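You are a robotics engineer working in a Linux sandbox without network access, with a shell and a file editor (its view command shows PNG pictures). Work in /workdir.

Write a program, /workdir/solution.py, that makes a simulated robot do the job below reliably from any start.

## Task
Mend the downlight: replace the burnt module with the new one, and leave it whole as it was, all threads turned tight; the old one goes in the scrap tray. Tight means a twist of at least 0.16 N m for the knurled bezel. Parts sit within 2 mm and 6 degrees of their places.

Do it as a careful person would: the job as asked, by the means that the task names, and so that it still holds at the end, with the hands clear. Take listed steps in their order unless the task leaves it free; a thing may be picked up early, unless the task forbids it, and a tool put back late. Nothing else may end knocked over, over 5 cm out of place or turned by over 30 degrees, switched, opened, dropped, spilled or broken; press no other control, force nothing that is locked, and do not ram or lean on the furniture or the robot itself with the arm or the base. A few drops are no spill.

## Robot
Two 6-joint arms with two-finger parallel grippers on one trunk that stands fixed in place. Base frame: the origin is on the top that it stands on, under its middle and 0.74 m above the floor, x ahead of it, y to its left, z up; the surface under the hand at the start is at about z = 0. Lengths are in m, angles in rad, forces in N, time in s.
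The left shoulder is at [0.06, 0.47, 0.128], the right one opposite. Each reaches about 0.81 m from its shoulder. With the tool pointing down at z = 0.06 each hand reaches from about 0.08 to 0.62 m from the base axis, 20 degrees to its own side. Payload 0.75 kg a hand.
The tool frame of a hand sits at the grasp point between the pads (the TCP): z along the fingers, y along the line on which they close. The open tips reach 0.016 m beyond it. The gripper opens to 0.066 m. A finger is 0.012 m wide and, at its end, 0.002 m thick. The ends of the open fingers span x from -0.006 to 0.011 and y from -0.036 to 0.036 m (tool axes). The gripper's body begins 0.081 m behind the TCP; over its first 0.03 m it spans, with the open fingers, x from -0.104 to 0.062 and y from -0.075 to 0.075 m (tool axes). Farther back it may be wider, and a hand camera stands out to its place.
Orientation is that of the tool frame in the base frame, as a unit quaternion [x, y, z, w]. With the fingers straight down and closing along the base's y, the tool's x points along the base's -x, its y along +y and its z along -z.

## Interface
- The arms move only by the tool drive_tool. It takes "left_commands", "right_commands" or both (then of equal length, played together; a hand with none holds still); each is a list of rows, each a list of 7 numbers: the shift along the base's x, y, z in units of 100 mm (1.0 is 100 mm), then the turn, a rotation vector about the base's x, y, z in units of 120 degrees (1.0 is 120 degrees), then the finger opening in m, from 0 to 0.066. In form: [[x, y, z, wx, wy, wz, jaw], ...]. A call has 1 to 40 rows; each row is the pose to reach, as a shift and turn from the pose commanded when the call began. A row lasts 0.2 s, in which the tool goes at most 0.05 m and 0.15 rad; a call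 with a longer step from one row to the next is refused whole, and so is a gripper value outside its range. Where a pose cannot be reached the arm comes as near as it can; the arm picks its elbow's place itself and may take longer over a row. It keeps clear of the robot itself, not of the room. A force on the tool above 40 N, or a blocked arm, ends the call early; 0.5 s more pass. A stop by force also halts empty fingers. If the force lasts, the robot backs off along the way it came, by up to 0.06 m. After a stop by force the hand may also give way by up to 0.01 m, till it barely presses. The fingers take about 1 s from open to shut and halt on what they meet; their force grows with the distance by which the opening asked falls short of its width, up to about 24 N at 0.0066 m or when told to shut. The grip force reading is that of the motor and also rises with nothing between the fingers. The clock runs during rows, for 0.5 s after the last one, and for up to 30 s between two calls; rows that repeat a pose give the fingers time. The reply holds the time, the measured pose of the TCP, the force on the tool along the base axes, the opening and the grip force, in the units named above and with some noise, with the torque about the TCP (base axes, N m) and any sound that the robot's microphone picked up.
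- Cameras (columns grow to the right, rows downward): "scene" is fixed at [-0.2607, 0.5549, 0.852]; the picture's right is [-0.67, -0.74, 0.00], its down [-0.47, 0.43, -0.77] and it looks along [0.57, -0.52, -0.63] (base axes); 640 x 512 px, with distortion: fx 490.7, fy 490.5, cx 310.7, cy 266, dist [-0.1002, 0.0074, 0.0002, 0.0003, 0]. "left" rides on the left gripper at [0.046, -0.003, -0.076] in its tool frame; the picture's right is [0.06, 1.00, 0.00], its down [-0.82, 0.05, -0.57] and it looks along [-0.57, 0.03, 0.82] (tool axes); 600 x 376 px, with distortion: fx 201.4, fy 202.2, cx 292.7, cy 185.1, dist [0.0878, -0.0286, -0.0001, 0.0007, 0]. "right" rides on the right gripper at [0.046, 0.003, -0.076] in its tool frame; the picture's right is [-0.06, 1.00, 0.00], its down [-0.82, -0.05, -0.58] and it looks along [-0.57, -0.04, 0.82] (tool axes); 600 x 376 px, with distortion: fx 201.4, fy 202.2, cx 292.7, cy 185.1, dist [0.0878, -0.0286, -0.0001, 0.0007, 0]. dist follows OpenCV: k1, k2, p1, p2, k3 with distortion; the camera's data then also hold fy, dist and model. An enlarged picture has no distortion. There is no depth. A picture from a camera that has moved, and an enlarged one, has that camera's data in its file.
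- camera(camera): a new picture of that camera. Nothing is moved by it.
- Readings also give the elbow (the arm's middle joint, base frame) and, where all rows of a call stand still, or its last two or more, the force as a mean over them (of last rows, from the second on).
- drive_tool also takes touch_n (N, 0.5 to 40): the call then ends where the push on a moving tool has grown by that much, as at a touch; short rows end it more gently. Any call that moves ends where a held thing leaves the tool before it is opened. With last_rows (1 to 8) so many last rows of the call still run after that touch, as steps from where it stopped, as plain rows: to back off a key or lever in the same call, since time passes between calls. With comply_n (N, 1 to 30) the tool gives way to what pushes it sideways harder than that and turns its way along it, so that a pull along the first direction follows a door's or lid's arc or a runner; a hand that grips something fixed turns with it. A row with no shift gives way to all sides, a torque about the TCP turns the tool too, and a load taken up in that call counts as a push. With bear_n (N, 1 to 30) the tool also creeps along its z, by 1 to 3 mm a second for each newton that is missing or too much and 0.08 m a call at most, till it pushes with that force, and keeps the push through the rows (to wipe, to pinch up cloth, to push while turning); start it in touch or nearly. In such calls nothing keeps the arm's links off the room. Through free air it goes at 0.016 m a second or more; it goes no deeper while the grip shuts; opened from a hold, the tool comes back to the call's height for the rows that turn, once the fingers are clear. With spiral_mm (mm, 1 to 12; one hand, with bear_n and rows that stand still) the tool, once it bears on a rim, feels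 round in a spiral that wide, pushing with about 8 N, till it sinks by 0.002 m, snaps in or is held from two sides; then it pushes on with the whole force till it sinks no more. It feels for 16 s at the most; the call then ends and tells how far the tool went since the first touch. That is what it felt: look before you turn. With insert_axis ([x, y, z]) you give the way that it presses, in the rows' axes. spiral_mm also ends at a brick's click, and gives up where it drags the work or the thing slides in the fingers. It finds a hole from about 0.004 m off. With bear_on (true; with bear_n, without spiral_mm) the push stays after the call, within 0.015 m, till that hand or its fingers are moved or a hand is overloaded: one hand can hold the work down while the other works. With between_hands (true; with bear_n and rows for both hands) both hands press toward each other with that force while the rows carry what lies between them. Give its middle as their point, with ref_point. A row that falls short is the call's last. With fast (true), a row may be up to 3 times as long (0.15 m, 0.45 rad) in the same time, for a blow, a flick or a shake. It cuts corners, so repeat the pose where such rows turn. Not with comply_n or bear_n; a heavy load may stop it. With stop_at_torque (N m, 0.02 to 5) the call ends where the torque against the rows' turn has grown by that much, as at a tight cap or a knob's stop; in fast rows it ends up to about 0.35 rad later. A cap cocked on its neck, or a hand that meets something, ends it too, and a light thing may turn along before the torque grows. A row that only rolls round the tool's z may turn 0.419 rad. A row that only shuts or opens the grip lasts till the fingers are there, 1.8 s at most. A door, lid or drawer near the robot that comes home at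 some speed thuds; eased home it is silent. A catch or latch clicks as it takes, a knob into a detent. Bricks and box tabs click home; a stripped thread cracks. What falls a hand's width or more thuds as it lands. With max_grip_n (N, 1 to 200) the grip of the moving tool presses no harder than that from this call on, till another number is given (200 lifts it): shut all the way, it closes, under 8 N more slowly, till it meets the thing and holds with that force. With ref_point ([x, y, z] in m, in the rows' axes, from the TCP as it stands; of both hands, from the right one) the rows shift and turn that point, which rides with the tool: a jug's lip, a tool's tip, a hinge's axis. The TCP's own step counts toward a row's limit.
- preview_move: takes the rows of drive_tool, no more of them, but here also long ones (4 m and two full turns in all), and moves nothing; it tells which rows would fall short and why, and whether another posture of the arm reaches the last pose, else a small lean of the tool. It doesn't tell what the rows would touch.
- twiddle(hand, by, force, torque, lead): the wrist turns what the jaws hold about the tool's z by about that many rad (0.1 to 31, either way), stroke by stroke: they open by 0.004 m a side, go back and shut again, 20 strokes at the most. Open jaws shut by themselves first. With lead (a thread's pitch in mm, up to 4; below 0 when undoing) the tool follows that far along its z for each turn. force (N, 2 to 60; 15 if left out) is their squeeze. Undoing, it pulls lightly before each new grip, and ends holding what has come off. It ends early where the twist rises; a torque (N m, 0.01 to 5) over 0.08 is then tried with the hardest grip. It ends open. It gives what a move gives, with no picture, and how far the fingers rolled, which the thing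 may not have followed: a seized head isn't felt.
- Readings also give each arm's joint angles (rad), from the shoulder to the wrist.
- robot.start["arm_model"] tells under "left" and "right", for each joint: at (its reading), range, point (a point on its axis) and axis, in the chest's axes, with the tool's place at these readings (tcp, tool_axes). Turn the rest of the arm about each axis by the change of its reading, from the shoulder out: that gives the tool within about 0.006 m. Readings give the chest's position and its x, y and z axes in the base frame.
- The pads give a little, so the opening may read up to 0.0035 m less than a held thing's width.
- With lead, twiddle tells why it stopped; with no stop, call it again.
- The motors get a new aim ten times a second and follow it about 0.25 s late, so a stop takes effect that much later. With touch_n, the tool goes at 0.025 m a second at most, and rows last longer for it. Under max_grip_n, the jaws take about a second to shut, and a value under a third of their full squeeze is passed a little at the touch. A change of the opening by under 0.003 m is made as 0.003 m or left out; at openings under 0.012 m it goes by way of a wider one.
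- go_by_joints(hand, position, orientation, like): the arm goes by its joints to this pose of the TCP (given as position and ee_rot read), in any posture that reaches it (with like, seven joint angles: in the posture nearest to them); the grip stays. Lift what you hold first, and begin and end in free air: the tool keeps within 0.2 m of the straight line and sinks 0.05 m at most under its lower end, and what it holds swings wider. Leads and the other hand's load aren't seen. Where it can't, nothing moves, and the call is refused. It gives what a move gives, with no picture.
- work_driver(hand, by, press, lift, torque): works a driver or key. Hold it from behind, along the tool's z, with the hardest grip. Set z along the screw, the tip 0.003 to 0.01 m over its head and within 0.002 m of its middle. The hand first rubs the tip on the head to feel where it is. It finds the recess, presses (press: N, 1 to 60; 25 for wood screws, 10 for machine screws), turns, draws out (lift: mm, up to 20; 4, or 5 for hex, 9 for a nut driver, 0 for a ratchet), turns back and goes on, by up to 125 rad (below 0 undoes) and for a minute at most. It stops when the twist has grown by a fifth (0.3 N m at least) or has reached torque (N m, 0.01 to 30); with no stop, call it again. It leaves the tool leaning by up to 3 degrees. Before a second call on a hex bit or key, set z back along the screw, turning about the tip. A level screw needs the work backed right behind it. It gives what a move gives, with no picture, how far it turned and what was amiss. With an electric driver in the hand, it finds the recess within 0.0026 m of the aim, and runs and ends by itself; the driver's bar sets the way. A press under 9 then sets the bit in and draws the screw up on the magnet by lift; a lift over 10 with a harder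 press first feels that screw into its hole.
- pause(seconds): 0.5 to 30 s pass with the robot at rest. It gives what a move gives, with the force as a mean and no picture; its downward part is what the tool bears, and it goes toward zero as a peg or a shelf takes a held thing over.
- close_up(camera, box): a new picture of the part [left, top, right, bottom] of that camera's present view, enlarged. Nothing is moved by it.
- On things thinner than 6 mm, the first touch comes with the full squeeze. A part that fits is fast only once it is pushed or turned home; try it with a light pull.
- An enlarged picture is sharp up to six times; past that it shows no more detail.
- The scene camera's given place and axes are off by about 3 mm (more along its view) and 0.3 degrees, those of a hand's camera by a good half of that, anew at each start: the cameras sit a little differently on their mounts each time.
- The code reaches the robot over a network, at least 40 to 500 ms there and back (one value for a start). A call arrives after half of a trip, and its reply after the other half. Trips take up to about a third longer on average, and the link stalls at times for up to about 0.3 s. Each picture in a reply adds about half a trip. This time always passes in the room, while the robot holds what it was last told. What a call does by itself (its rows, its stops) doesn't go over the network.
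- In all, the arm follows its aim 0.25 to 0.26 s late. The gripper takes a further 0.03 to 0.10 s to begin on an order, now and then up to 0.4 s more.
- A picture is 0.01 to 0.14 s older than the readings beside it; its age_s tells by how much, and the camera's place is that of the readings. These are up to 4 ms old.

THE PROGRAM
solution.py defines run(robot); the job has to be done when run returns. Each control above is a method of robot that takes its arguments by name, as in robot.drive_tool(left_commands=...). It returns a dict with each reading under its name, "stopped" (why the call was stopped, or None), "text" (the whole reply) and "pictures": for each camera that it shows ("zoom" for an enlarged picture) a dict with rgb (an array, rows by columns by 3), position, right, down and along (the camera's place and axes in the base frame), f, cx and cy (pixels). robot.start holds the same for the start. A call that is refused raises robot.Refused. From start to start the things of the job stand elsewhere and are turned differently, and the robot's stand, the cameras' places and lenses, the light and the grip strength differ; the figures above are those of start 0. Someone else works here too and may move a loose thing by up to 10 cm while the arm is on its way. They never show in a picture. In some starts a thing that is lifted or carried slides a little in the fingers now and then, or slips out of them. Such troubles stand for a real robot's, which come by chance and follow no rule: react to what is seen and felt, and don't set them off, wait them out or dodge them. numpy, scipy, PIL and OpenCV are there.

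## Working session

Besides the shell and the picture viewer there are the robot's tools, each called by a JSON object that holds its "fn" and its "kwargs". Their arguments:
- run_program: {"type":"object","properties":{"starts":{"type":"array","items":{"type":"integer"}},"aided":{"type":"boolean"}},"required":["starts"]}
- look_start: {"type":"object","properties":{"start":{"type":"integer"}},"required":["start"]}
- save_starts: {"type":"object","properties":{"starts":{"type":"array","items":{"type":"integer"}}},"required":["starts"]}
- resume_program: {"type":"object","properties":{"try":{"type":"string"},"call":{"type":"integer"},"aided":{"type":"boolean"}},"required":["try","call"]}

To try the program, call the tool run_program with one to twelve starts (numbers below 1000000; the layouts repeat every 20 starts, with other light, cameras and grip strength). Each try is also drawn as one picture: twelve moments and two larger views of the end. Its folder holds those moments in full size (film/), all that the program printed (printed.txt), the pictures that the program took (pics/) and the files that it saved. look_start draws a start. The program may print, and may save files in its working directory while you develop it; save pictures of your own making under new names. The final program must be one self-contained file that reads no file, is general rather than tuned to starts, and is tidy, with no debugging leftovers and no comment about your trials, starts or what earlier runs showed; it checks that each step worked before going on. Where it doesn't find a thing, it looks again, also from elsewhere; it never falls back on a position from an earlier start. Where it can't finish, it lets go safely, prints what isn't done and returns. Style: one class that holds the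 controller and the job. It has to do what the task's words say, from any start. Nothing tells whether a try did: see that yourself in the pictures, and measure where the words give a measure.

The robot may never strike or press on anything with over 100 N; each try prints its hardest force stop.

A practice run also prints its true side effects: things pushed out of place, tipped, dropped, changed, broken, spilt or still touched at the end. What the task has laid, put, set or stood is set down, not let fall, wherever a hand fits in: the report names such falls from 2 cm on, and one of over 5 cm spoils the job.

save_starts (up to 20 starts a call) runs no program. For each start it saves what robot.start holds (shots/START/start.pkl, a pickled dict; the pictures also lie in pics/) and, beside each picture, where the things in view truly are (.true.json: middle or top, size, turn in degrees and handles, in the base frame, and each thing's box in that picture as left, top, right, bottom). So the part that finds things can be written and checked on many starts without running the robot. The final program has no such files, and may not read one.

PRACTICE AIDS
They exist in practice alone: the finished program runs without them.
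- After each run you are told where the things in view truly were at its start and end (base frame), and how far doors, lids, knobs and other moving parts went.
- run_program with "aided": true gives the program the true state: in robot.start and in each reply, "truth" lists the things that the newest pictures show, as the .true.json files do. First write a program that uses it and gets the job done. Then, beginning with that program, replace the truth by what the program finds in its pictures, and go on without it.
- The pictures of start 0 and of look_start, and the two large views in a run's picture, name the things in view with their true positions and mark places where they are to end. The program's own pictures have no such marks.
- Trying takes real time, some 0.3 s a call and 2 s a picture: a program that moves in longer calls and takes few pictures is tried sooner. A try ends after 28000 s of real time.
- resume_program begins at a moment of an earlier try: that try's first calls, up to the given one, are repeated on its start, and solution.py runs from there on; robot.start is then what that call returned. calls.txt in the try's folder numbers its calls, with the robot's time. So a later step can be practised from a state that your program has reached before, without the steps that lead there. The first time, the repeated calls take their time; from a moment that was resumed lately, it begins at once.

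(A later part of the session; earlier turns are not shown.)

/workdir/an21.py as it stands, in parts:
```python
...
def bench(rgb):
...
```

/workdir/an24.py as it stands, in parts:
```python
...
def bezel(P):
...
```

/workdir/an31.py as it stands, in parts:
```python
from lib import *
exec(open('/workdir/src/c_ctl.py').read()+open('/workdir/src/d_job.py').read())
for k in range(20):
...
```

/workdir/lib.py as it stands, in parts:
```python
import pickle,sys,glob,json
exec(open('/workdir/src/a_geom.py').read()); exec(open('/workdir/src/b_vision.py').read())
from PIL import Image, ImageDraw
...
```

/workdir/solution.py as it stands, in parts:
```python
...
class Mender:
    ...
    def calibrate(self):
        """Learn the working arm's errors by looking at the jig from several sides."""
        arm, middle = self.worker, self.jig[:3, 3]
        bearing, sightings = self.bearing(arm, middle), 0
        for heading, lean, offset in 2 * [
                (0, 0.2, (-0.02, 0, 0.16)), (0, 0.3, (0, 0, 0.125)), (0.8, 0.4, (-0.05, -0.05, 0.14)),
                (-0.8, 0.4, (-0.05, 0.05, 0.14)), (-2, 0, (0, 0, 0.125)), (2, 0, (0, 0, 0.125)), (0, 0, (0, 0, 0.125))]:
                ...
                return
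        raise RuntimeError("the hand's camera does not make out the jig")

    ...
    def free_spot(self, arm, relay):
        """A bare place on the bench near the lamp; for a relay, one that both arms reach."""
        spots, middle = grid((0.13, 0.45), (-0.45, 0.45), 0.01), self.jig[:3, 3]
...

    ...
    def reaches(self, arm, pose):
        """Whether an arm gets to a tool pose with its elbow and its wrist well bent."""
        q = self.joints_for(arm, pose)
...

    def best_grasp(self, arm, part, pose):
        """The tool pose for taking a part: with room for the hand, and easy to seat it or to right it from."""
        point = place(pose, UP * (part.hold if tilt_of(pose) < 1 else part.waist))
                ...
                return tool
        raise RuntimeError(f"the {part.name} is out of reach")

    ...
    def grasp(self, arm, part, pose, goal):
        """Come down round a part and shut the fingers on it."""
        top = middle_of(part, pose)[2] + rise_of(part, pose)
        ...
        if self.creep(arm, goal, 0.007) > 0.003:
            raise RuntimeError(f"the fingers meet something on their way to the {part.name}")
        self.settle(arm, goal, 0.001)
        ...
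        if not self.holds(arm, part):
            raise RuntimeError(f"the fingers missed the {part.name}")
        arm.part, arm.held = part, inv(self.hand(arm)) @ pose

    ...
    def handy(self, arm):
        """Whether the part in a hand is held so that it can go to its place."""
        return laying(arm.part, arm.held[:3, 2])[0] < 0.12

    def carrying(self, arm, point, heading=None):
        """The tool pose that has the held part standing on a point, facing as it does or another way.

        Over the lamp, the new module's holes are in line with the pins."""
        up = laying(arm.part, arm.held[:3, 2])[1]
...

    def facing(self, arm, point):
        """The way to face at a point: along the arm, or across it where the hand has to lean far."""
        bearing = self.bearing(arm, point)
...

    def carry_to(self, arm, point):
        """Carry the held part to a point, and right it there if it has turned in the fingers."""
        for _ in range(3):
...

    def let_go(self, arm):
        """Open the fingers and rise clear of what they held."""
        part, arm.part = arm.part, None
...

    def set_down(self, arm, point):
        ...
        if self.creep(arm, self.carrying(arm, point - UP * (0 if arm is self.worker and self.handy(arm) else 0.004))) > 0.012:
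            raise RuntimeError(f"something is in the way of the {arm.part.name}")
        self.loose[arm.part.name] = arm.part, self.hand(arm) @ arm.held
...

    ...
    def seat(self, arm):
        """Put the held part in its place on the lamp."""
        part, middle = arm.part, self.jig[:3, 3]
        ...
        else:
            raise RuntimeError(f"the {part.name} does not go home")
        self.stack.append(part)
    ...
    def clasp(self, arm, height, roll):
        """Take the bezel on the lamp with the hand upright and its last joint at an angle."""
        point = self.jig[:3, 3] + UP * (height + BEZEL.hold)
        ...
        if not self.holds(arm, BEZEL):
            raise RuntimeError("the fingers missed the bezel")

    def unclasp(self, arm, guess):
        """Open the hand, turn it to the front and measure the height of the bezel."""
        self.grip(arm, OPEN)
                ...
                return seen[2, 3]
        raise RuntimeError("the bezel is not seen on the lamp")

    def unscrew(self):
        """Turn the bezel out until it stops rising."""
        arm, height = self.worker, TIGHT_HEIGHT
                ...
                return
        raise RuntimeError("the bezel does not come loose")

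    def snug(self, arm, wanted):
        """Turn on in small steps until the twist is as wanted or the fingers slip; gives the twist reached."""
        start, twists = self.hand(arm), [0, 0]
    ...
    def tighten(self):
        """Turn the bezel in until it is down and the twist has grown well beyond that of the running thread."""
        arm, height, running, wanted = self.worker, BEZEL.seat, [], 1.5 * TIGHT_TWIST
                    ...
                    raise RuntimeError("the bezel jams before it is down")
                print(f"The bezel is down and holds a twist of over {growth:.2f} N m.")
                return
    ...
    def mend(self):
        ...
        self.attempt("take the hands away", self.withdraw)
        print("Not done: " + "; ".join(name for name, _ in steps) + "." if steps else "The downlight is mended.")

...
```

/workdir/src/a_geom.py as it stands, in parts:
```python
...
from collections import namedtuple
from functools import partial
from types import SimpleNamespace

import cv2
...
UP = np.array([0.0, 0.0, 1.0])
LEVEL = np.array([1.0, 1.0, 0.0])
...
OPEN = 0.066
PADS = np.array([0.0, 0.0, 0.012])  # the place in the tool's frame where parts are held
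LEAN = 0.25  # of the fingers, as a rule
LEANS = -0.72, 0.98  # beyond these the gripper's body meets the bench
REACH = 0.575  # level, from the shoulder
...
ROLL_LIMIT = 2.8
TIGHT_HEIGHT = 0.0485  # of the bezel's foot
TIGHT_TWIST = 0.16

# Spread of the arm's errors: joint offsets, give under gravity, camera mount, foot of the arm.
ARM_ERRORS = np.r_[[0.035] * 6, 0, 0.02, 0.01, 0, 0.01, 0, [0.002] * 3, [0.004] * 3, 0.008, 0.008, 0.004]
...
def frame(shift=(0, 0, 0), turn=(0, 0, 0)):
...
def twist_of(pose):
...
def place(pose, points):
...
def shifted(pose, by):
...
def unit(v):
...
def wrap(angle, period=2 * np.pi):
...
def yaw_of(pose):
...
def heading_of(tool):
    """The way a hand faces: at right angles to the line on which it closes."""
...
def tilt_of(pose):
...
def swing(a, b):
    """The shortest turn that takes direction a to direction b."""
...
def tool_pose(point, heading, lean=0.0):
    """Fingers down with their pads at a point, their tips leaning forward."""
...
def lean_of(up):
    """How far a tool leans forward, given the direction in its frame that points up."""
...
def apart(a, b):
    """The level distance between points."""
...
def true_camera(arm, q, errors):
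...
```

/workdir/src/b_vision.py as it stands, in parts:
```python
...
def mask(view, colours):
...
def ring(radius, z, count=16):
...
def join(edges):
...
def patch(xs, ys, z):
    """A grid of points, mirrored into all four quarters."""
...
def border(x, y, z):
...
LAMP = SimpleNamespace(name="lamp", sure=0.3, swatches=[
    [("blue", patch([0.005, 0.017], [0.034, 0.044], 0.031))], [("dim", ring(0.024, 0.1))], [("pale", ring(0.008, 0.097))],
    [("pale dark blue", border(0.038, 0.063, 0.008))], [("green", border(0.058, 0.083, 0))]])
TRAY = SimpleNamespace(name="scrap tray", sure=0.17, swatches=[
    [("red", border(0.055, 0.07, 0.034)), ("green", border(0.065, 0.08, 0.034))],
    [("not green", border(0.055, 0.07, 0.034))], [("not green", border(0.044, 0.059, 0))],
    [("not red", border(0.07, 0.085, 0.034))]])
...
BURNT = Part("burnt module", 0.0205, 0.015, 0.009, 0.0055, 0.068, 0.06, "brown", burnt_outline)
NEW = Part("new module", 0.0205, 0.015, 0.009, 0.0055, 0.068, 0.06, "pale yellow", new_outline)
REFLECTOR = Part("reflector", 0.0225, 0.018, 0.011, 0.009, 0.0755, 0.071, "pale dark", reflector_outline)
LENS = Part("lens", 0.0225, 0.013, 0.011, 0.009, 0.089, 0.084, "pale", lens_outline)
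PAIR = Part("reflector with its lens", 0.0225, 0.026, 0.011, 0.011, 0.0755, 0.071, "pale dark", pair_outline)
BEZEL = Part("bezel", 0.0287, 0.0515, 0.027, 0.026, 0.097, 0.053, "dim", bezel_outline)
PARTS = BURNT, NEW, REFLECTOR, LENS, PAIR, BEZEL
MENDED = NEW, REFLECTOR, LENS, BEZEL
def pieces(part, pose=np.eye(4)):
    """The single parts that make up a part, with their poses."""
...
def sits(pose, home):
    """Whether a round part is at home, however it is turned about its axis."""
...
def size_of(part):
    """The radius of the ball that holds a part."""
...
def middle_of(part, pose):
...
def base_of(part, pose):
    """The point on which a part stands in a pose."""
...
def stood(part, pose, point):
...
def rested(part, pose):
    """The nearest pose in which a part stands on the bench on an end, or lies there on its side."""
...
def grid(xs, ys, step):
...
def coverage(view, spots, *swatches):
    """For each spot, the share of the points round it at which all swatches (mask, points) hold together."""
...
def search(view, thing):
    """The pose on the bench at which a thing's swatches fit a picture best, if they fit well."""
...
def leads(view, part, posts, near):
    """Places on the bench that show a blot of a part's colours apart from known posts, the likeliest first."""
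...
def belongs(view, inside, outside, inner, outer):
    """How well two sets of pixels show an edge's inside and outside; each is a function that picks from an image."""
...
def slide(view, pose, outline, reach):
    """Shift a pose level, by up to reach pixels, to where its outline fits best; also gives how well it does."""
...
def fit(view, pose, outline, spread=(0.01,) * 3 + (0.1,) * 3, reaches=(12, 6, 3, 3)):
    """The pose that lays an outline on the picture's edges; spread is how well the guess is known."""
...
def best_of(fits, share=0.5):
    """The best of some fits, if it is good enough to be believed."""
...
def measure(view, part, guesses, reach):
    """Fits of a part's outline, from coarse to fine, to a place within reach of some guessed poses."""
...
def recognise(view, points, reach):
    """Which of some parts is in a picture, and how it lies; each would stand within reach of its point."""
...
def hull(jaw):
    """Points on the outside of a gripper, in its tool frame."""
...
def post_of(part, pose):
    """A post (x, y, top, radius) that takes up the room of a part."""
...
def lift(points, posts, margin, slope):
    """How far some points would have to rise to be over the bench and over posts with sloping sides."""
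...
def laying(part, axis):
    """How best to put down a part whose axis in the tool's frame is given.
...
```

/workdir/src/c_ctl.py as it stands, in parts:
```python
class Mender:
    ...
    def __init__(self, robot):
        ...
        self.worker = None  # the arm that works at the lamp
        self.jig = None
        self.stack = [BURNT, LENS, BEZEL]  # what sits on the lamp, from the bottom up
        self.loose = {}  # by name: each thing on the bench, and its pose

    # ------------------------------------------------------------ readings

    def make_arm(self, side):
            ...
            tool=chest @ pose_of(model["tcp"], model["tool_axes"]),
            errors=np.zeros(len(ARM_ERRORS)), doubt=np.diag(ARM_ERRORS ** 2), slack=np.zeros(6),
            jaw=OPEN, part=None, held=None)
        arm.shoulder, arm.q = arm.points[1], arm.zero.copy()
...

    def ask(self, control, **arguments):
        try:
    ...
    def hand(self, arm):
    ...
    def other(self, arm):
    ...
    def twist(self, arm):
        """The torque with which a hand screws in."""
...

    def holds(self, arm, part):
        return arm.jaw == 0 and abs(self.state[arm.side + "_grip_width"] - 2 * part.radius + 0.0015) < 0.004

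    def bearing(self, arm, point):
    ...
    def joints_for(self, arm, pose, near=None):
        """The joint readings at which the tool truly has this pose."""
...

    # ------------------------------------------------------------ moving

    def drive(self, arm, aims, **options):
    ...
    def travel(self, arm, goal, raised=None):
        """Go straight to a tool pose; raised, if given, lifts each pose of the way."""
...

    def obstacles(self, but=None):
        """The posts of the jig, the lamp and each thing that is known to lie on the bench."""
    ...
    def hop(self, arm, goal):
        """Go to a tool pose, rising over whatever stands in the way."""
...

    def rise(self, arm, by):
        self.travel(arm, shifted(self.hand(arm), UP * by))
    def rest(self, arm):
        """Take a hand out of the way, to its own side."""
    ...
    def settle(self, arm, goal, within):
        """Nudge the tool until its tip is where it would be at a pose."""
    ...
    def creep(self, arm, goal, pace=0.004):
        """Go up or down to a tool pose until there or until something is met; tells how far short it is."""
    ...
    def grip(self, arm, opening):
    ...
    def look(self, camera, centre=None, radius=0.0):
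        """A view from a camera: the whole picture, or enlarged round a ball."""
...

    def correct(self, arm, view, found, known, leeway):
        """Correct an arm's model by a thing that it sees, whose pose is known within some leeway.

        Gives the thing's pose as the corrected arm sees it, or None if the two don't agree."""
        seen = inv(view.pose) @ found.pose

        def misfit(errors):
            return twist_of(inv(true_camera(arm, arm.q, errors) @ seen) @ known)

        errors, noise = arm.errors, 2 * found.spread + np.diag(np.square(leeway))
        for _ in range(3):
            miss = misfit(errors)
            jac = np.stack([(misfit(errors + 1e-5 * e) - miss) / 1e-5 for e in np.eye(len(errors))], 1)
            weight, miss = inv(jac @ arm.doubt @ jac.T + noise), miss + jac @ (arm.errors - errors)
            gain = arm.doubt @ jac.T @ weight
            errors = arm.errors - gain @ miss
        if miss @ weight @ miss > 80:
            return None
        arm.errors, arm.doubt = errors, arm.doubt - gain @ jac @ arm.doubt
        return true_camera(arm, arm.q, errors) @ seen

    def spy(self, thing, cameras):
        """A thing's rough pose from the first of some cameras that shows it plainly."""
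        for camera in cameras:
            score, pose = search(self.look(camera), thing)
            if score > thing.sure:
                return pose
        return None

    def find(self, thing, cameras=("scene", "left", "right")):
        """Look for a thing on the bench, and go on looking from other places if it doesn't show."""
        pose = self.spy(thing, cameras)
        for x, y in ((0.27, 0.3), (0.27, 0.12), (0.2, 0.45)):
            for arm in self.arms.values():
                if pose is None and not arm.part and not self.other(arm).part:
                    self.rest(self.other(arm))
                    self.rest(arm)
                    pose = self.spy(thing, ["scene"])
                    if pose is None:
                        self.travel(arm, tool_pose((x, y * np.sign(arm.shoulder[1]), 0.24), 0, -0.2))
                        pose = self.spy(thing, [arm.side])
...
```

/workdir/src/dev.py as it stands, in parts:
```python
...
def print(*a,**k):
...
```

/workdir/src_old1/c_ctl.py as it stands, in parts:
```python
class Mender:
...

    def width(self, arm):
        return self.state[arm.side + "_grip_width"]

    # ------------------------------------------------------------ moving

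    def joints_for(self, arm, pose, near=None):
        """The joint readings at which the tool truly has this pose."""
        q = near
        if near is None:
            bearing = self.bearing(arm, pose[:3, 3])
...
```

View /workdir/mine/a.png

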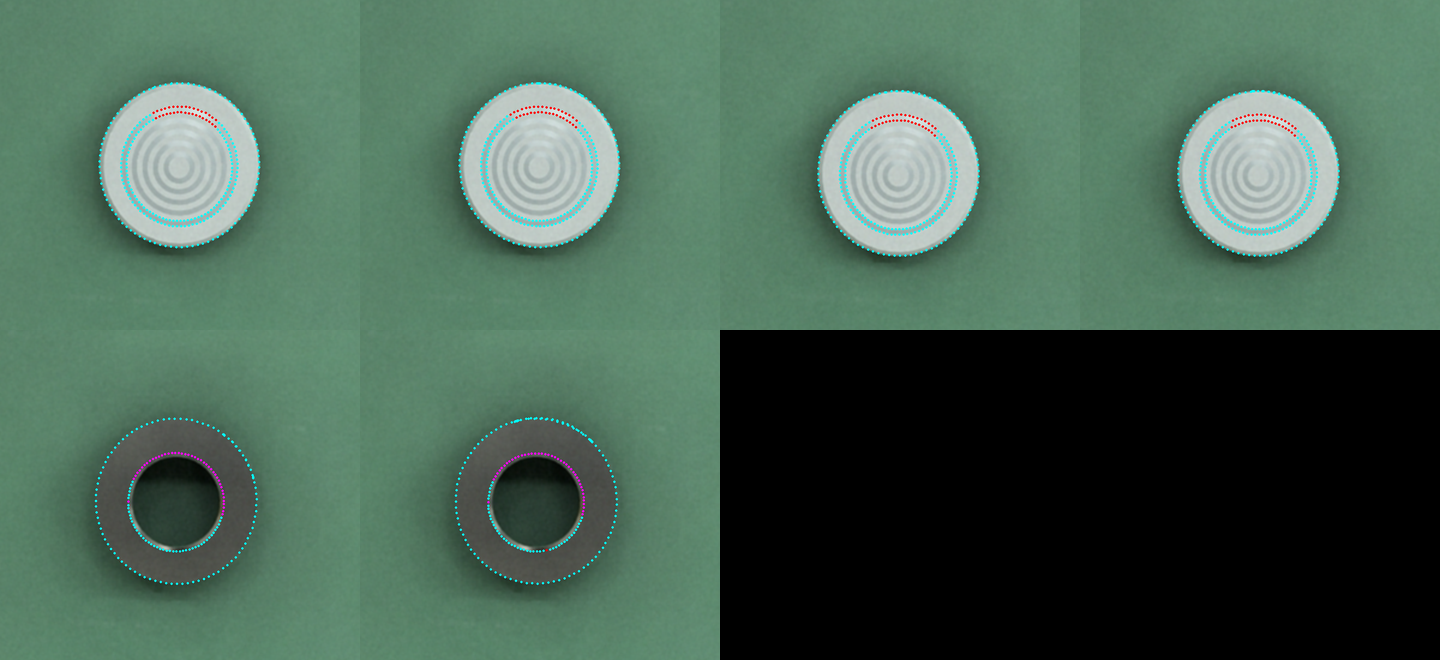

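```bash
cd /workdir; cp -r src src_old5; python - <<'E'
s=open('src/c_ctl.py').read()
def rep(a,b):
    global s
    assert s.count(a)==1,a
    s=s.replace(a,b)
def cut(a,b,new):
    global s
    i=s.index(a); j=s.index(b,i) if b else len(s)
    s=s[:i]+new+s[j:]
cut("        self.jig = None\n","    # ------------------------------------------------------------ readings",'''        self.jig = self.tray = None
        self.places = {}  # the pose of each single part whose place is known
        self.lost_at = None  # where a missing part is looked for first
        self.bare = []  # places that a close look has shown to be empty
        self.calibrated, self.screwed, self.tight = False, True, False

''')
rep('''            errors=np.zeros(len(ARM_ERRORS)), doubt=np.diag(ARM_ERRORS ** 2), slack=np.zeros(6),
            jaw=OPEN, part=None, held=None)''','''            slack=np.zeros(6), jaw=OPEN, part=None, held=None)
        self.uncalibrate(arm)''')
rep('''    def ask(self, control''','''    def uncalibrate(self, arm):
        arm.errors, arm.doubt = np.zeros(len(ARM_ERRORS)), np.diag(ARM_ERRORS ** 2)

    def ask(self, control''')
rep('''    def holds(self, arm, part):
        return arm.jaw == 0 and abs(self.state[arm.side + "_grip_width"] - 2 * part.radius + 0.0015) < 0.004
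''','''    def width(self, arm):
        return self.state[arm.side + "_grip_width"]

    def holds(self, arm, part):
        return abs(self.width(arm) - 2 * part.radius + 0.0015) < 0.004

    def holder(self):
        return next((arm for arm in self.arms.values() if arm.part), None)
''')
rep('''    # ------------------------------------------------------------ moving
''','''    # ------------------------------------------------------------ where things are

    def forget(self, part):
        for piece in pieces(part):
            self.places.pop(piece, None)

    def missing(self):
        """The parts that are neither in a hand nor at a known place."""
        known = {*self.places, *(piece for arm in self.arms.values() for piece in pieces(arm.part))}
        return [part for part in PARTS if known.isdisjoint(pieces(part))]

    def pile(self, point):
        """The parts that lie at a place, from the bottom up."""
        return [part for part in PARTS if part in self.places and apart(middle_of(part, self.places[part]), point) < 0.02]

    def stack(self):
        return self.pile(self.jig[:3, 3])

    def uppermost(self, point):
        """What is to be taken first at a place, and its pose. The lens stays in the reflector if it sits there."""
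        *lower, part = self.pile(point)
        if part is LENS and REFLECTOR in lower and sits(self.places[LENS], pieces(PAIR, self.places[REFLECTOR])[LENS]):
            return PAIR, self.places[REFLECTOR]
        return part, self.places[part]

    def at_lamp(self, point):
        return apart(point, self.jig[:3, 3]) < 0.02

    def pin_turn(self, pose):
        """The least turn that brings a module's holes in line with the pins."""
        return wrap(yaw_of(self.jig) + np.pi / 2 - yaw_of(pose), np.pi)

    def seated(self, part):
        pose = self.places.get(part, np.eye(4))
        height = np.clip(pose[2, 3], TIGHT_HEIGHT, part.seat) if part is BEZEL else part.seat
        return sits(pose, shifted(self.jig, UP * height)) and (part is not NEW or abs(self.pin_turn(pose)) < 0.08)

    def in_order(self):
        """Whether all that is on the lamp may stay there."""
        return all(part is proper and self.seated(part) for part, proper in zip(self.stack(), MENDED))

    def is_due(self, part):
        return self.in_order() and MENDED[len(self.stack())] in pieces(part)

    def scrapped(self):
        if self.tray is None or BURNT not in self.places:
            return False
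        return (np.abs(place(inv(self.tray), middle_of(BURNT, self.places[BURNT]))) < (0.045, 0.06, 0.03)).all()

    def obstacles(self, but=None, lamp=NEW.entry):
        """Posts (x, y, top, radius) that stand for the jig, the lamp up to some height, the tray and the parts."""
        shapes = [(self.jig, [UP * lamp], 0.026), (self.jig, patch([0.011], [0.039], 0.031), 0.015),
                  (self.jig, patch([0.02], [0.015, 0.045], 0.009), 0.028)]
        if self.tray is not None:
            shapes += [(self.tray, border(0.053, 0.068, 0.035), 0.012), (self.tray, [UP * TRAY_FLOOR], 0.04)]
        posts = [(*point, radius) for pose, points, radius in shapes for point in place(pose, points)]
        return np.array(posts + [post_of(part, pose) for part, pose in self.places.items() if part not in pieces(but)])

    # ------------------------------------------------------------ moving
''')
cut("    def obstacles(self, but=None):","    def rise(self",'''    def hop(self, arm, goal, spare=0.0):
        """Go to a tool pose, rising over whatever stands in the way, with some height to spare."""
        start, posts, points = self.hand(arm), self.obstacles(lamp=BEZEL.seat + BEZEL.height), hull(OPEN)
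        if arm.part:
            rims = [ring(arm.part.radius, z) for z in (0, arm.part.height)]
            posts, points = self.obstacles(), np.vstack([hull(2 * arm.part.radius), place(arm.held, np.vstack(rims))])

        def raised(pose):
            slopes = [end[2, 3] - apart(pose[:3, 3], end[:3, 3]) - pose[2, 3] for end in (start, goal)]
            least = (0.02 if arm.part else 0.06) - place(pose, points)[:, 2].min()
            return shifted(pose, UP * max(spare + max(lift(place(pose, points), posts, 0.015, 1) + 0.015, least), *slopes))

        if apart(start[:3, 3], goal[:3, 3]) > 0.015 or start[:3, 2] @ goal[:3, 2] < 0.95:
            if raised(start)[2, 3] > start[2, 3] + 0.003:
                self.travel(arm, raised(start))
            self.travel(arm, goal, raised)
            if raised(goal)[2, 3] < goal[2, 3] + 0.003:
                return
        self.travel(arm, goal)

''')
cut("    def correct(self",None,'''    def correct(self, arm, view, found, known, leeway):
        """Correct an arm's model by a thing that it sees, whose pose is known within some leeway.

        Gives the thing's pose as the corrected arm sees it, or None if the two don't agree."""
        seen, axes = inv(view.pose) @ found.pose, np.kron(np.eye(2), known[:3, :3])

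        def misfit(errors):
            return axes @ twist_of(inv(true_camera(arm, arm.q, errors) @ seen) @ known)

        errors, noise = arm.errors, 2 * axes @ found.spread @ axes.T + np.diag(np.square(leeway))
        for _ in range(3):
            miss = misfit(errors)
            jac = np.stack([(misfit(errors + 1e-5 * e) - miss) / 1e-5 for e in np.eye(len(errors))], 1)
            weight, miss = inv(jac @ arm.doubt @ jac.T + noise), miss + jac @ (arm.errors - errors)
            gain = arm.doubt @ jac.T @ weight
            errors = arm.errors - gain @ miss
        if miss @ weight @ miss > 80:
            return None
        arm.errors, arm.doubt = errors, arm.doubt - gain @ jac @ arm.doubt
        return true_camera(arm, arm.q, errors) @ seen

    def grounded(self, camera, view, found):
        """The pose of a part that is seen on the bench. Lying free and seen from close by, it corrects the arm."""
        part, pose, posts = found.part, found.pose, self.obstacles()
        base = base_of(part, pose)
        if norm(base - view.pose[:3, 3]) > 0.22:
            return stood(part, pose, base * LEVEL)
        if found.share < 0.7 or (apart(posts[:, :2], base[:2]) - posts[:, 3]).min() < part.radius:
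            return pose
        leeway = (1, 1, 4e-4, 4e-3, 4e-3, 1) if abs(pose[2, 2]) > 0.7 else (1, 1, 3e-3, 1, 1, 1)
        corrected = self.correct(self.arms[camera], view, found, rested(part, pose), leeway)
        return pose if corrected is None else rested(part, corrected)

    def sight(self, camera, point, reach=0.02):
        """Look closely at a place, and note which part is uppermost there and how it lies; tells if there is one."""
        pile = {part: self.places.pop(part) for part in self.pile(point)}
        points = {part: point * LEVEL + UP * part.seat * self.at_lamp(point) for part in self.missing()}
        if not points:
            return False
        middle = np.mean([point + UP * part.height / 2 for part, point in points.items()], 0)
        view = self.look(camera, middle, max(map(size_of, points)) + reach)
        found = recognise(view, points, reach)
        if found:
            self.places.update({part: pose for part, pose in pile.items() if part.entry < found.part.entry})
            self.places.update(pieces(found.part, found.pose if self.at_lamp(point) else self.grounded(camera, view, found)))
        return found is not None

    def review(self):
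        """See what is on top of the lamp, from other sides too if nothing is made out."""
        arm, middle, before = self.worker, self.jig[:3, 3], self.places
        self.rest(self.other(arm))
        for turn in 0, 0.8, -0.8:
            self.places, arm.jaw = dict(before), OPEN
            self.hop(arm, tool_pose(middle + 0.13 * UP, self.bearing(arm, middle) + turn, LEAN))
            if self.sight(arm.side, middle, 0.012):
                return

    def viewpoints(self, cameras):
        """Cameras to search with: first as they stand, then with the hands out of the way and at other places."""
        yield from cameras
        if self.holder():
            return
        if self.calibrated:
            self.review()
        arms = sorted(self.arms.values(), key=lambda arm: apart(arm.shoulder, self.lost_at))
        for arm in arms:
            self.rest(arm)
        yield "scene"
        for arm in arms:
            inward = -np.sign(arm.shoulder[1])
            for bearing in sorted(inward * np.array([-0.7, 0, 0.7, 1.2]),
                                  key=lambda bearing: abs(bearing - self.bearing(arm, self.lost_at))):
                point = place(frame(arm.shoulder * LEVEL, UP * bearing), (0.3, 0, 0.24))
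                self.travel(arm, tool_pose(point, bearing, -0.1))
                yield arm.side
            self.rest(arm)

    def locate(self, thing, first="scene"):
        """The rough pose of the lamp or the tray."""
        for camera in self.viewpoints(dict.fromkeys([first, "scene", *self.arms])):
            pose = search(self.look(camera), thing)
            if pose is not None:
                return pose
        raise RuntimeError(f"the {thing.name} is nowhere to be seen")

    def find(self, part):
        """Look for a part, closely at each place that shows its colours, until it or another missing one turns up."""
        before = self.missing()
        for camera in self.viewpoints(["scene", *self.arms]):
            posts = self.obstacles(lamp=BEZEL.seat + BEZEL.height)
            spots = leads(self.look(camera), part, posts[posts[:, 2] > TRAY_FLOOR], self.lost_at)
            for point in islice((point for point in spots if all(apart(point, bare) > 0.015 for bare in self.bare)), 3):
                if self.missing() != before or self.sight(camera, point, 0.03):
                    return
            if self.missing() != before:
                return
        self.bare = []
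        raise RuntimeError(f"the {part.name} is nowhere to be seen")

    def inspect(self, arm, part, guess):
        """The pose of a part that should be close to a guessed one, or pitched from it, if it is seen so."""
        middle, across = middle_of(part, guess), self.hand(arm)[:3, 1]
        guesses = [frame(middle, across * pitch) @ frame(-middle) @ guess for pitch in (0, 0.15, -0.15, 0.3, -0.3)]
        found = best_of(measure(self.look(arm.side, middle, size_of(part) + 0.008), part, guesses, 0.012))
        return found and found.pose

    def check_hold(self, arm):
        """Measure how the part lies in the hand."""
        part, guess = arm.part, self.hand(arm) @ arm.held
        pose = self.inspect(arm, part, guess) if self.holds(arm, part) else None
        if pose is None or norm(middle_of(part, pose) - middle_of(part, guess)) > 0.008:
            raise RuntimeError(f"the {part.name} is not in the hand as it should be")
        arm.held = inv(self.hand(arm)) @ pose
''')
open('src/c_ctl.py','w').write(s)

s=open('src/a_geom.py').read()
rep("from functools import partial\n","from functools import partial\nfrom itertools import islice\n")
rep("TIGHT_TWIST = 0.16\n","TIGHT_TWIST = 0.16\nTRAY_FLOOR = 0.004\n")
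open('src/a_geom.py','w').write(s)
E
cat > src/d_job.py <<'E'

    # ------------------------------------------------------------ getting ready

    def survey(self):
        """Find the lamp, and choose the arm that works there."""
        rough = self.locate(LAMP)
        view = self.look("scene", rough[:3, 3] + 0.04 * UP, 0.1)
        found = fit(view, slide(view, rough, lamp_outline, 60)[0], lamp_outline, (0.02, 0.02, 0.02, 1e-4, 1e-4, 0.15),
                    (20, 12, 6, 3))
        self.jig = frame(rough[:3, 3], UP * yaw_of(found.pose if found.share > 0.4 else rough))
        self.places = {part: shifted(self.jig, UP * part.seat) for part in (BURNT, REFLECTOR, LENS, BEZEL)}
        self.worker, self.lost_at = self.arms["left" if rough[1, 3] > -0.025 else "right"], rough[:3, 3]
        self.rest(self.other(self.worker))

    def sight_jig(self, arm, rough):
        """Correct an arm's model by a look at the jig, if that is made out."""
        view, guesses = self.look(arm.side, self.jig[:3, 3] + 0.04 * UP, 0.09 if rough else 0.065), [self.jig]
        if rough:
            turns = np.vstack([(0, 0, 0), 0.08 * np.eye(3), -0.08 * np.eye(3)])
            guesses = [slide(view, self.jig @ frame(turn=turn), lamp_outline, 70)[0] for turn in turns]
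        found = best_of([fit(view, guess, lamp_outline, reaches=(12, 8, 4, 3, 3) if rough else (8, 4, 3))
                         for guess in guesses], 0.8 if rough else 0.6)
        return found and self.correct(arm, view, found, self.jig, [1e-4] * 3 + [1e-3] * 3) is not None

    def calibrate(self):
        """Learn the working arm's errors by looking at the jig from several sides."""
        arm, middle = self.worker, self.jig[:3, 3]
        bearing, sightings = self.bearing(arm, middle), 0
        self.rest(self.other(arm))
        self.uncalibrate(arm)
        for heading, lean, offset in 2 * [
                (0, 0.2, (-0.02, 0, 0.16)), (0, 0.3, (0, 0, 0.125)), (0.8, 0.4, (-0.05, -0.05, 0.14)),
                (-0.8, 0.4, (-0.05, 0.05, 0.14)), (-2, 0, (0, 0, 0.125)), (2, 0, (0, 0, 0.125)), (0, 0, (0, 0, 0.125))]:
            margin = 0 if sightings else 0.01
            self.travel(arm, tool_pose(place(frame(middle + margin * UP, UP * bearing), offset), bearing + heading, lean))
            if (sightings and self.sight_jig(arm, rough=False)) or self.sight_jig(arm, rough=True):
                sightings += 1
            if sightings >= 6 and heading == lean == 0:
                self.calibrated = True
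                return
        raise RuntimeError("the hand's camera does not make out the jig")

    # ------------------------------------------------------------ taking

    def placer(self, part):
        """The arm that puts a part where it belongs."""
        if part is BURNT:
            return min(self.arms.values(), key=lambda arm: apart(self.tray[:3, 3], arm.shoulder))
        return self.worker

    def reaches(self, arm, pose):
        """Whether an arm gets to a tool pose with its elbow and its wrist well bent."""
        q = self.joints_for(arm, pose)
        return q[2] > 0.4 and q[4] > 0.4 and abs(q[3]) < 1.9 and abs(q[5]) < ROLL_LIMIT

    def best_grasp(self, arm, part, pose):
        """The tool pose for taking a part: with room for the hand, and easy to seat it or to right it from."""
        point = place(pose, UP * (part.hold if tilt_of(pose) < 1 else part.waist))
        point[2] = max(point[2], base_of(part, pose)[2] + 0.009)
        bearing, posts, points = self.bearing(arm, point), self.obstacles(but=part), hull(arm.jaw)
        back, options = max(point[0] + 0.02, self.jig[0, 3] + 0.07), []  # what stands farther back is not known
        for heading in bearing + np.linspace(-2.6, 2.6, 53):
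            for lean in LEANS[0] + 0.02, -0.3, 0, LEAN, 0.6, LEANS[1] - 0.01:
                tool = tool_pose((0, 0, 0), heading, lean)
                square = swing(tool[:3, 1], unit(tool[:3, 1] - pose[:3, 2] * (pose[:3, 2] @ tool[:3, 1])))
                if norm(square) < 0.35:
                    tool = frame(point, square) @ tool
                    outside = place(tool, points)
                    cost = laying(part, pose[:3, 2] @ tool[:3, :3])[0] + 3 * norm(square) ** 2
                    cost += 0.1 * (heading - bearing) ** 2 + 0.5 * (lean - LEAN) ** 2
                    cost += 1000 * max(0, lift(outside, posts, 0.003, 3))
                    cost += 100 * max(0, 0.075 - apart(outside, 0).min(), (outside @ (1, 0, -0.7)).max() - back)
                    if part is NEW and arm is self.worker:
                        cost += 0.5 * wrap(heading + self.pin_turn(pose) - self.bearing(arm, self.jig[:3, 3]), np.pi) ** 2
                    options.append((cost, tool))
        for _, tool in sorted(options, key=lambda option: option[0]):
            if self.reaches(arm, tool):
                return tool
        raise RuntimeError(f"the {part.name} is out of reach")

    def approach(self, arm, part, pose):
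        """Hover over a part and see how it lies; gives its pose and the tool's for it, or None if it has gone."""
        goal = self.best_grasp(arm, part, pose)
        for _ in range(3):
            self.hop(arm, goal @ frame(-0.06 * UP))
            self.lost_at, before = middle_of(part, pose), goal
            if not self.sight(arm.side, self.lost_at):
                self.bare.append(self.lost_at)
            if part is not PAIR and part not in self.places or part is PAIR and REFLECTOR not in self.places:
                return None
            top, pose = self.uppermost(middle_of(part, self.places[REFLECTOR if part is PAIR else part]))
            if top is not part:
                return None
            goal = self.best_grasp(arm, part, pose)
            change = twist_of(inv(before) @ goal)
            if norm(change[:3]) < 0.012 and norm(change[3:]) < 0.35:
                break
        return pose, goal

    def grasp(self, arm, part, pose, goal):
        """Come down round a part and shut the fingers on it."""
        self.travel(arm, shifted(goal, UP * (post_of(part, pose)[2] + 0.012 - place(goal, PADS)[2])))
        if self.creep(arm, goal, 0.007) > 0.003:
            raise RuntimeError(f"the fingers meet something on their way to the {part.name}")
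        self.settle(arm, goal, 0.001)
        self.grip(arm, 0)
        if not self.holds(arm, part):
            raise RuntimeError(f"the fingers missed the {part.name}")
        arm.part, arm.held, self.bare = part, inv(self.hand(arm)) @ pose, []
        self.forget(part)

    def take(self, wanted):
        """Pick up a part from the lamp or the bench, or first what lies on it."""
        point = middle_of(wanted, self.places[wanted])
        part, pose = self.uppermost(point)
        arm = self.worker if self.at_lamp(point) else min(
            self.arms.values(), key=lambda arm: (max(REACH, apart(point, arm.shoulder)), arm is not self.placer(part)))
        self.rest(self.other(arm))
        arm.jaw = OPEN if self.at_lamp(point) else min(OPEN, 2 * part.radius + 0.017)
        plan = self.approach(arm, part, pose)
        if plan:
            self.grasp(arm, part, *plan)
            start, nested = self.hand(arm), (part.entry - part.seat) * self.at_lamp(point)
            if self.creep(arm, shifted(start, UP * (nested + 0.012)), 0.005) > 0.006:
                self.creep(arm, start)
                self.screwed = part is BEZEL and self.at_lamp(point)
                self.release(arm)
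                raise RuntimeError(f"the {part.name} is stuck")
            self.check_hold(arm)

    # ------------------------------------------------------------ putting down

    def handy(self, arm):
        """Whether the part in a hand is held so that it can go to its place."""
        return laying(arm.part, arm.held[:3, 2])[0] < 0.12

    def free_spot(self, arm, relay=False):
        """A bare place on the bench near the lamp; for a relay, one that both arms reach."""
        spots, middle, posts = grid((0.13, 0.45), (-0.45, 0.45), 0.01), self.jig[:3, 3], self.obstacles()
        clutter = mask(view := self.look("scene"), "not green"), np.vstack([ring(0.02, 0), ring(0.05, 0)])
        cost, room = apart(spots, middle) + 0.3 * coverage(view, spots, clutter), 0.07 if self.handy(arm) else 0.14
        limits = [(apart(spots[:, None, :2], posts[:, :2]) - posts[:, 3]).min(1) - room,
                  middle[0] - 0.02 - spots[:, 0], apart(spots, 0) - 0.1 - room]
        for user in self.arms.values() if relay else [arm]:
            limits += [REACH - 0.02 - apart(spots, user.shoulder), apart(spots, user.shoulder) - 0.24]
        if not relay:
            cost += 0.5 * np.maximum(0, REACH - apart(spots, self.other(arm).shoulder))
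        return spots[(cost - 30 * np.minimum(0, limits).sum(0)).argmin()]

    def carrying(self, arm, point, heading=None):
        """The tool pose that has the held part standing on a point, facing as it does or another way.

        Over the lamp, the new module's holes are in line with the pins."""
        up = laying(arm.part, arm.held[:3, 2])[1]
        tool = tool_pose(point, heading_of(self.hand(arm)) if heading is None else heading, lean_of(up))
        pose = frame(turn=swing(tool[:3, :3] @ up, UP)) @ tool @ arm.held
        if arm.part is NEW and self.at_lamp(point):
            pose = frame(turn=UP * self.pin_turn(pose)) @ pose
        return stood(arm.part, pose, point) @ inv(arm.held)

    def facing(self, arm, point):
        """The way to face at a point: along the arm, or across it where the hand has to lean far."""
        bearing = self.bearing(arm, point)
        return bearing + (0 if self.handy(arm) else np.copysign(np.pi / 2, wrap(heading_of(self.hand(arm)) - bearing)))

    def carry_to(self, arm, point):
        """Carry the held part to a point, and right it there if it has turned in the fingers."""
        for _ in range(3):
            self.hop(arm, self.carrying(arm, point, self.facing(arm, point)))
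            self.check_hold(arm)
            if norm(self.miss(arm, self.carrying(arm, point))[1]) < 0.04:
                return
            self.rise(arm, 0.008)

    def let_go(self, arm):
        """Open the fingers and rise clear of what they held."""
        part, arm.part = arm.part, None
        if arm.jaw == 0:
            self.grip(arm, min(OPEN, 2 * part.radius + 0.014) if part else OPEN)
        self.creep(arm, shifted(self.hand(arm), UP * ((part or BEZEL).radius + 0.002)), 0.008)
        self.rise(arm, 0.018)

    def release(self, arm):
        """Leave the held part where it stands."""
        pose = self.hand(arm) @ arm.held
        self.places.update(pieces(arm.part, pose))
        self.lost_at = middle_of(arm.part, pose)
        self.let_go(arm)

    def set_down(self, arm, point):
        """Lower the held part on to a level surface, let it go and see how it stands."""
        self.carry_to(arm, point + 0.014 * UP)
        exact = arm is self.worker and self.handy(arm)
        if self.creep(arm, self.carrying(arm, point - UP * (0 if exact else 0.004))) > 0.012:
            raise RuntimeError(f"something is in the way of the {arm.part.name}")
        self.release(arm)
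        self.sight(arm.side, self.lost_at)

    def scrap(self, arm):
        """Lay the held module in the tray, if that is still at its place."""
        point = self.tray[:3, 3]
        self.carry_to(arm, point + 0.06 * UP)
        self.tray = None
        self.tray = self.locate(TRAY, arm.side)
        if apart(self.tray[:3, 3], point) < 0.015:
            self.set_down(arm, self.tray[:3, 3] + TRAY_FLOOR * UP)

    def seat(self, arm):
        """Put the held part in its place on the lamp."""
        part, middle = arm.part, self.jig[:3, 3]
        for offset in (0, 0, 0), (0, 0, 0), *ring(0.001, 0, 4):
            self.carry_to(arm, middle + UP * (part.entry + 0.018))
            entry = self.carrying(arm, middle + offset + UP * (part.entry + 0.003))
            self.creep(arm, entry)
            self.settle(arm, entry, 0.0006)
            if self.creep(arm, shifted(entry, UP * (part.seat - part.entry - 0.003)), 0.003) < 0.0022:
                self.release(arm)
                return self.review()
            self.creep(arm, shifted(entry, UP * 0.005))
            self.rise(arm, 0.015)
            self.check_hold(arm)
        raise RuntimeError(f"the {part.name} does not go home")

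    def deliver(self, arm):
        """Put the held part where it belongs; or else on the bench, to wait, to be righted or for the other arm."""
        relay = arm is not self.placer(arm.part)
        if relay or not self.handy(arm) or not (arm.part is BURNT or self.is_due(arm.part)):
            self.set_down(arm, self.free_spot(arm, relay))
        elif arm.part is BURNT:
            self.scrap(arm)
        else:
            self.seat(arm)

    # ------------------------------------------------------------ the thread

    def clasp(self, arm, height, roll):
        """Take the bezel on the lamp with the hand upright and its last joint at an angle."""
        point = self.jig[:3, 3] + UP * (height + BEZEL.hold)
        bearing, arm.jaw = self.bearing(arm, point), OPEN
        goal = tool_pose(point, bearing - roll)
        if norm(self.miss(arm, goal)[0]) > 0.008:
            self.hop(arm, tool_pose(point + 0.04 * UP, bearing))
            self.roll(arm, roll - arm.q[5])
            self.travel(arm, shifted(goal, 0.03 * UP))
            self.creep(arm, goal, 0.007)
        else:
            self.roll(arm, roll - arm.q[5])
        self.settle(arm, goal, 0.001)
        self.grip(arm, 0)
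        if not self.holds(arm, BEZEL):
            raise RuntimeError("the fingers missed the bezel")

    def unclasp(self, arm, guess):
        """Open the hand, turn it to the front and measure the height of the bezel."""
        self.grip(arm, OPEN)
        for roll in 0, 0.8, -0.8:
            self.roll(arm, roll - arm.q[5])
            pose = self.inspect(arm, BEZEL, shifted(self.jig, UP * guess))
            if pose is not None:
                self.places[BEZEL] = pose
                return pose[2, 3]
        raise RuntimeError("the bezel is not seen on the lamp")

    def unscrew(self):
        """Turn the bezel out until it stops rising."""
        arm, height = self.worker, TIGHT_HEIGHT
        for _ in range(8):
            self.clasp(arm, height, ROLL_LIMIT)
            self.roll(arm, -2 * ROLL_LIMIT, 0.2)
            before, height = height, self.unclasp(arm, height + 0.001)
            if height > BEZEL.seat - 0.001 and height - before < 0.0009:
                self.screwed = False
                return self.let_go(arm)
        raise RuntimeError("the bezel does not come loose")

    def snug(self, arm, wanted):
        """Turn on in small steps until the twist is as wanted or the fingers slip; gives the twist reached."""
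        start, twists = self.hand(arm), [0, 0]
        while len(twists) < 16 and np.mean(twists[-2:]) < wanted and arm.q[5] < ROLL_LIMIT + 0.1:
            self.roll(arm, 0.05)
            if norm(self.miss(arm, start)[0][:2]) > 0.002:
                break
            twists.append(self.twist(arm))
        return np.convolve(twists, [0.5, 0.5]).max()

    def tighten(self):
        """Turn the bezel in until it is down and the twist has grown well beyond that of the running thread."""
        arm, height, running, wanted = self.worker, self.places[BEZEL][2, 3], [], 1.5 * TIGHT_TWIST
        self.screwed = True
        for _ in range(9):
            self.clasp(arm, height, -ROLL_LIMIT)
            growth = 0
            if self.roll(arm, 2 * ROLL_LIMIT, 0.2, stop_at_torque=0.1):
                idle = np.median(running or [0.1])
                growth = self.snug(arm, idle + wanted) - idle
            else:
                running.append(self.twist(arm))
            height = self.unclasp(arm, max(TIGHT_HEIGHT, height - 0.001))
            if growth >= wanted and height < TIGHT_HEIGHT + 0.001:
                self.tight = True
                print(f"The bezel is down and holds a twist of over {growth:.2f} N m.")
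                return self.let_go(arm)
            if growth >= wanted:
                break
            if growth > TIGHT_TWIST / 2:
                wanted = max(TIGHT_TWIST, wanted - 0.03)
        self.unscrew()
        self.take(BEZEL)
        raise RuntimeError("the bezel does not screw down tight")

    # ------------------------------------------------------------ the job

    def step(self):
        """Do the next thing that the places of the parts call for."""
        if self.jig is None:
            self.survey()
        elif self.tray is None:
            self.tray = self.locate(TRAY)
        elif self.holder():
            self.deliver(self.holder())
        elif self.missing():
            self.find(self.missing()[0])
        elif not self.calibrated:
            self.calibrate()
        elif not self.in_order() and self.screwed:
            self.unscrew()
        elif not self.in_order():
            self.take(self.stack()[-1])
        elif not self.scrapped():
            self.take(BURNT)
        elif len(self.stack()) < len(MENDED):
            self.take(MENDED[len(self.stack())])
        else:
            self.tighten()

    def unload(self, arm):
        """Put down a part that may hang anywhere in the fingers, feeling for the bench."""
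        self.creep(arm, shifted(self.hand(arm), 0.025 * UP), 0.008)
        spot = self.free_spot(arm)
        self.hop(arm, self.carrying(arm, spot + 0.035 * UP, self.facing(arm, spot)), spare=0.025)
        self.creep(arm, self.carrying(arm, spot - 0.004 * UP))

    def free_hands(self):
        """Put down what is still held, and get the hands into free air."""
        self.ask("pause", seconds=1)
        for arm in self.arms.values():
            if arm.part and self.width(arm) > 0.01:
                self.unload(arm)
            if arm.part:
                self.lost_at = place(self.hand(arm), PADS)
            if arm.jaw == 0 or self.hand(arm)[2, 3] < 0.11:
                self.let_go(arm)

    def recover(self):
        self.free_hands()
        self.uncalibrate(self.other(self.worker))
        if self.calibrated:
            self.review()

    def withdraw(self):
        self.free_hands()
        for arm in self.arms.values():
            self.rest(arm)

    def works(self, action):
        try:
            action()
        except (RuntimeError, ValueError, cv2.error) as trouble:
            print(f"Trouble: {trouble}.")
            return False
        return True

    def undone(self):
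        jobs = [] if self.scrapped() else ["the burnt module is not in the scrap tray"]
        jobs += [f"the {part.name} is not fitted" for part in MENDED if self.jig is None or not self.seated(part)]
        return jobs if self.tight else jobs + ["the bezel is not tightened on the mended lamp"]

    def mend(self):
        action, troubles = self.step, 0
        for _ in range(100):
            action = self.step if self.works(action) else self.recover
            troubles += action == self.recover
            if self.tight or troubles > 12:
                break
        any(self.works(self.withdraw) for _ in range(3))
        print("Not done: " + "; ".join(self.undone()) + "." if self.undone() else "The downlight is mended.")
E
```

```text
(no output)
```

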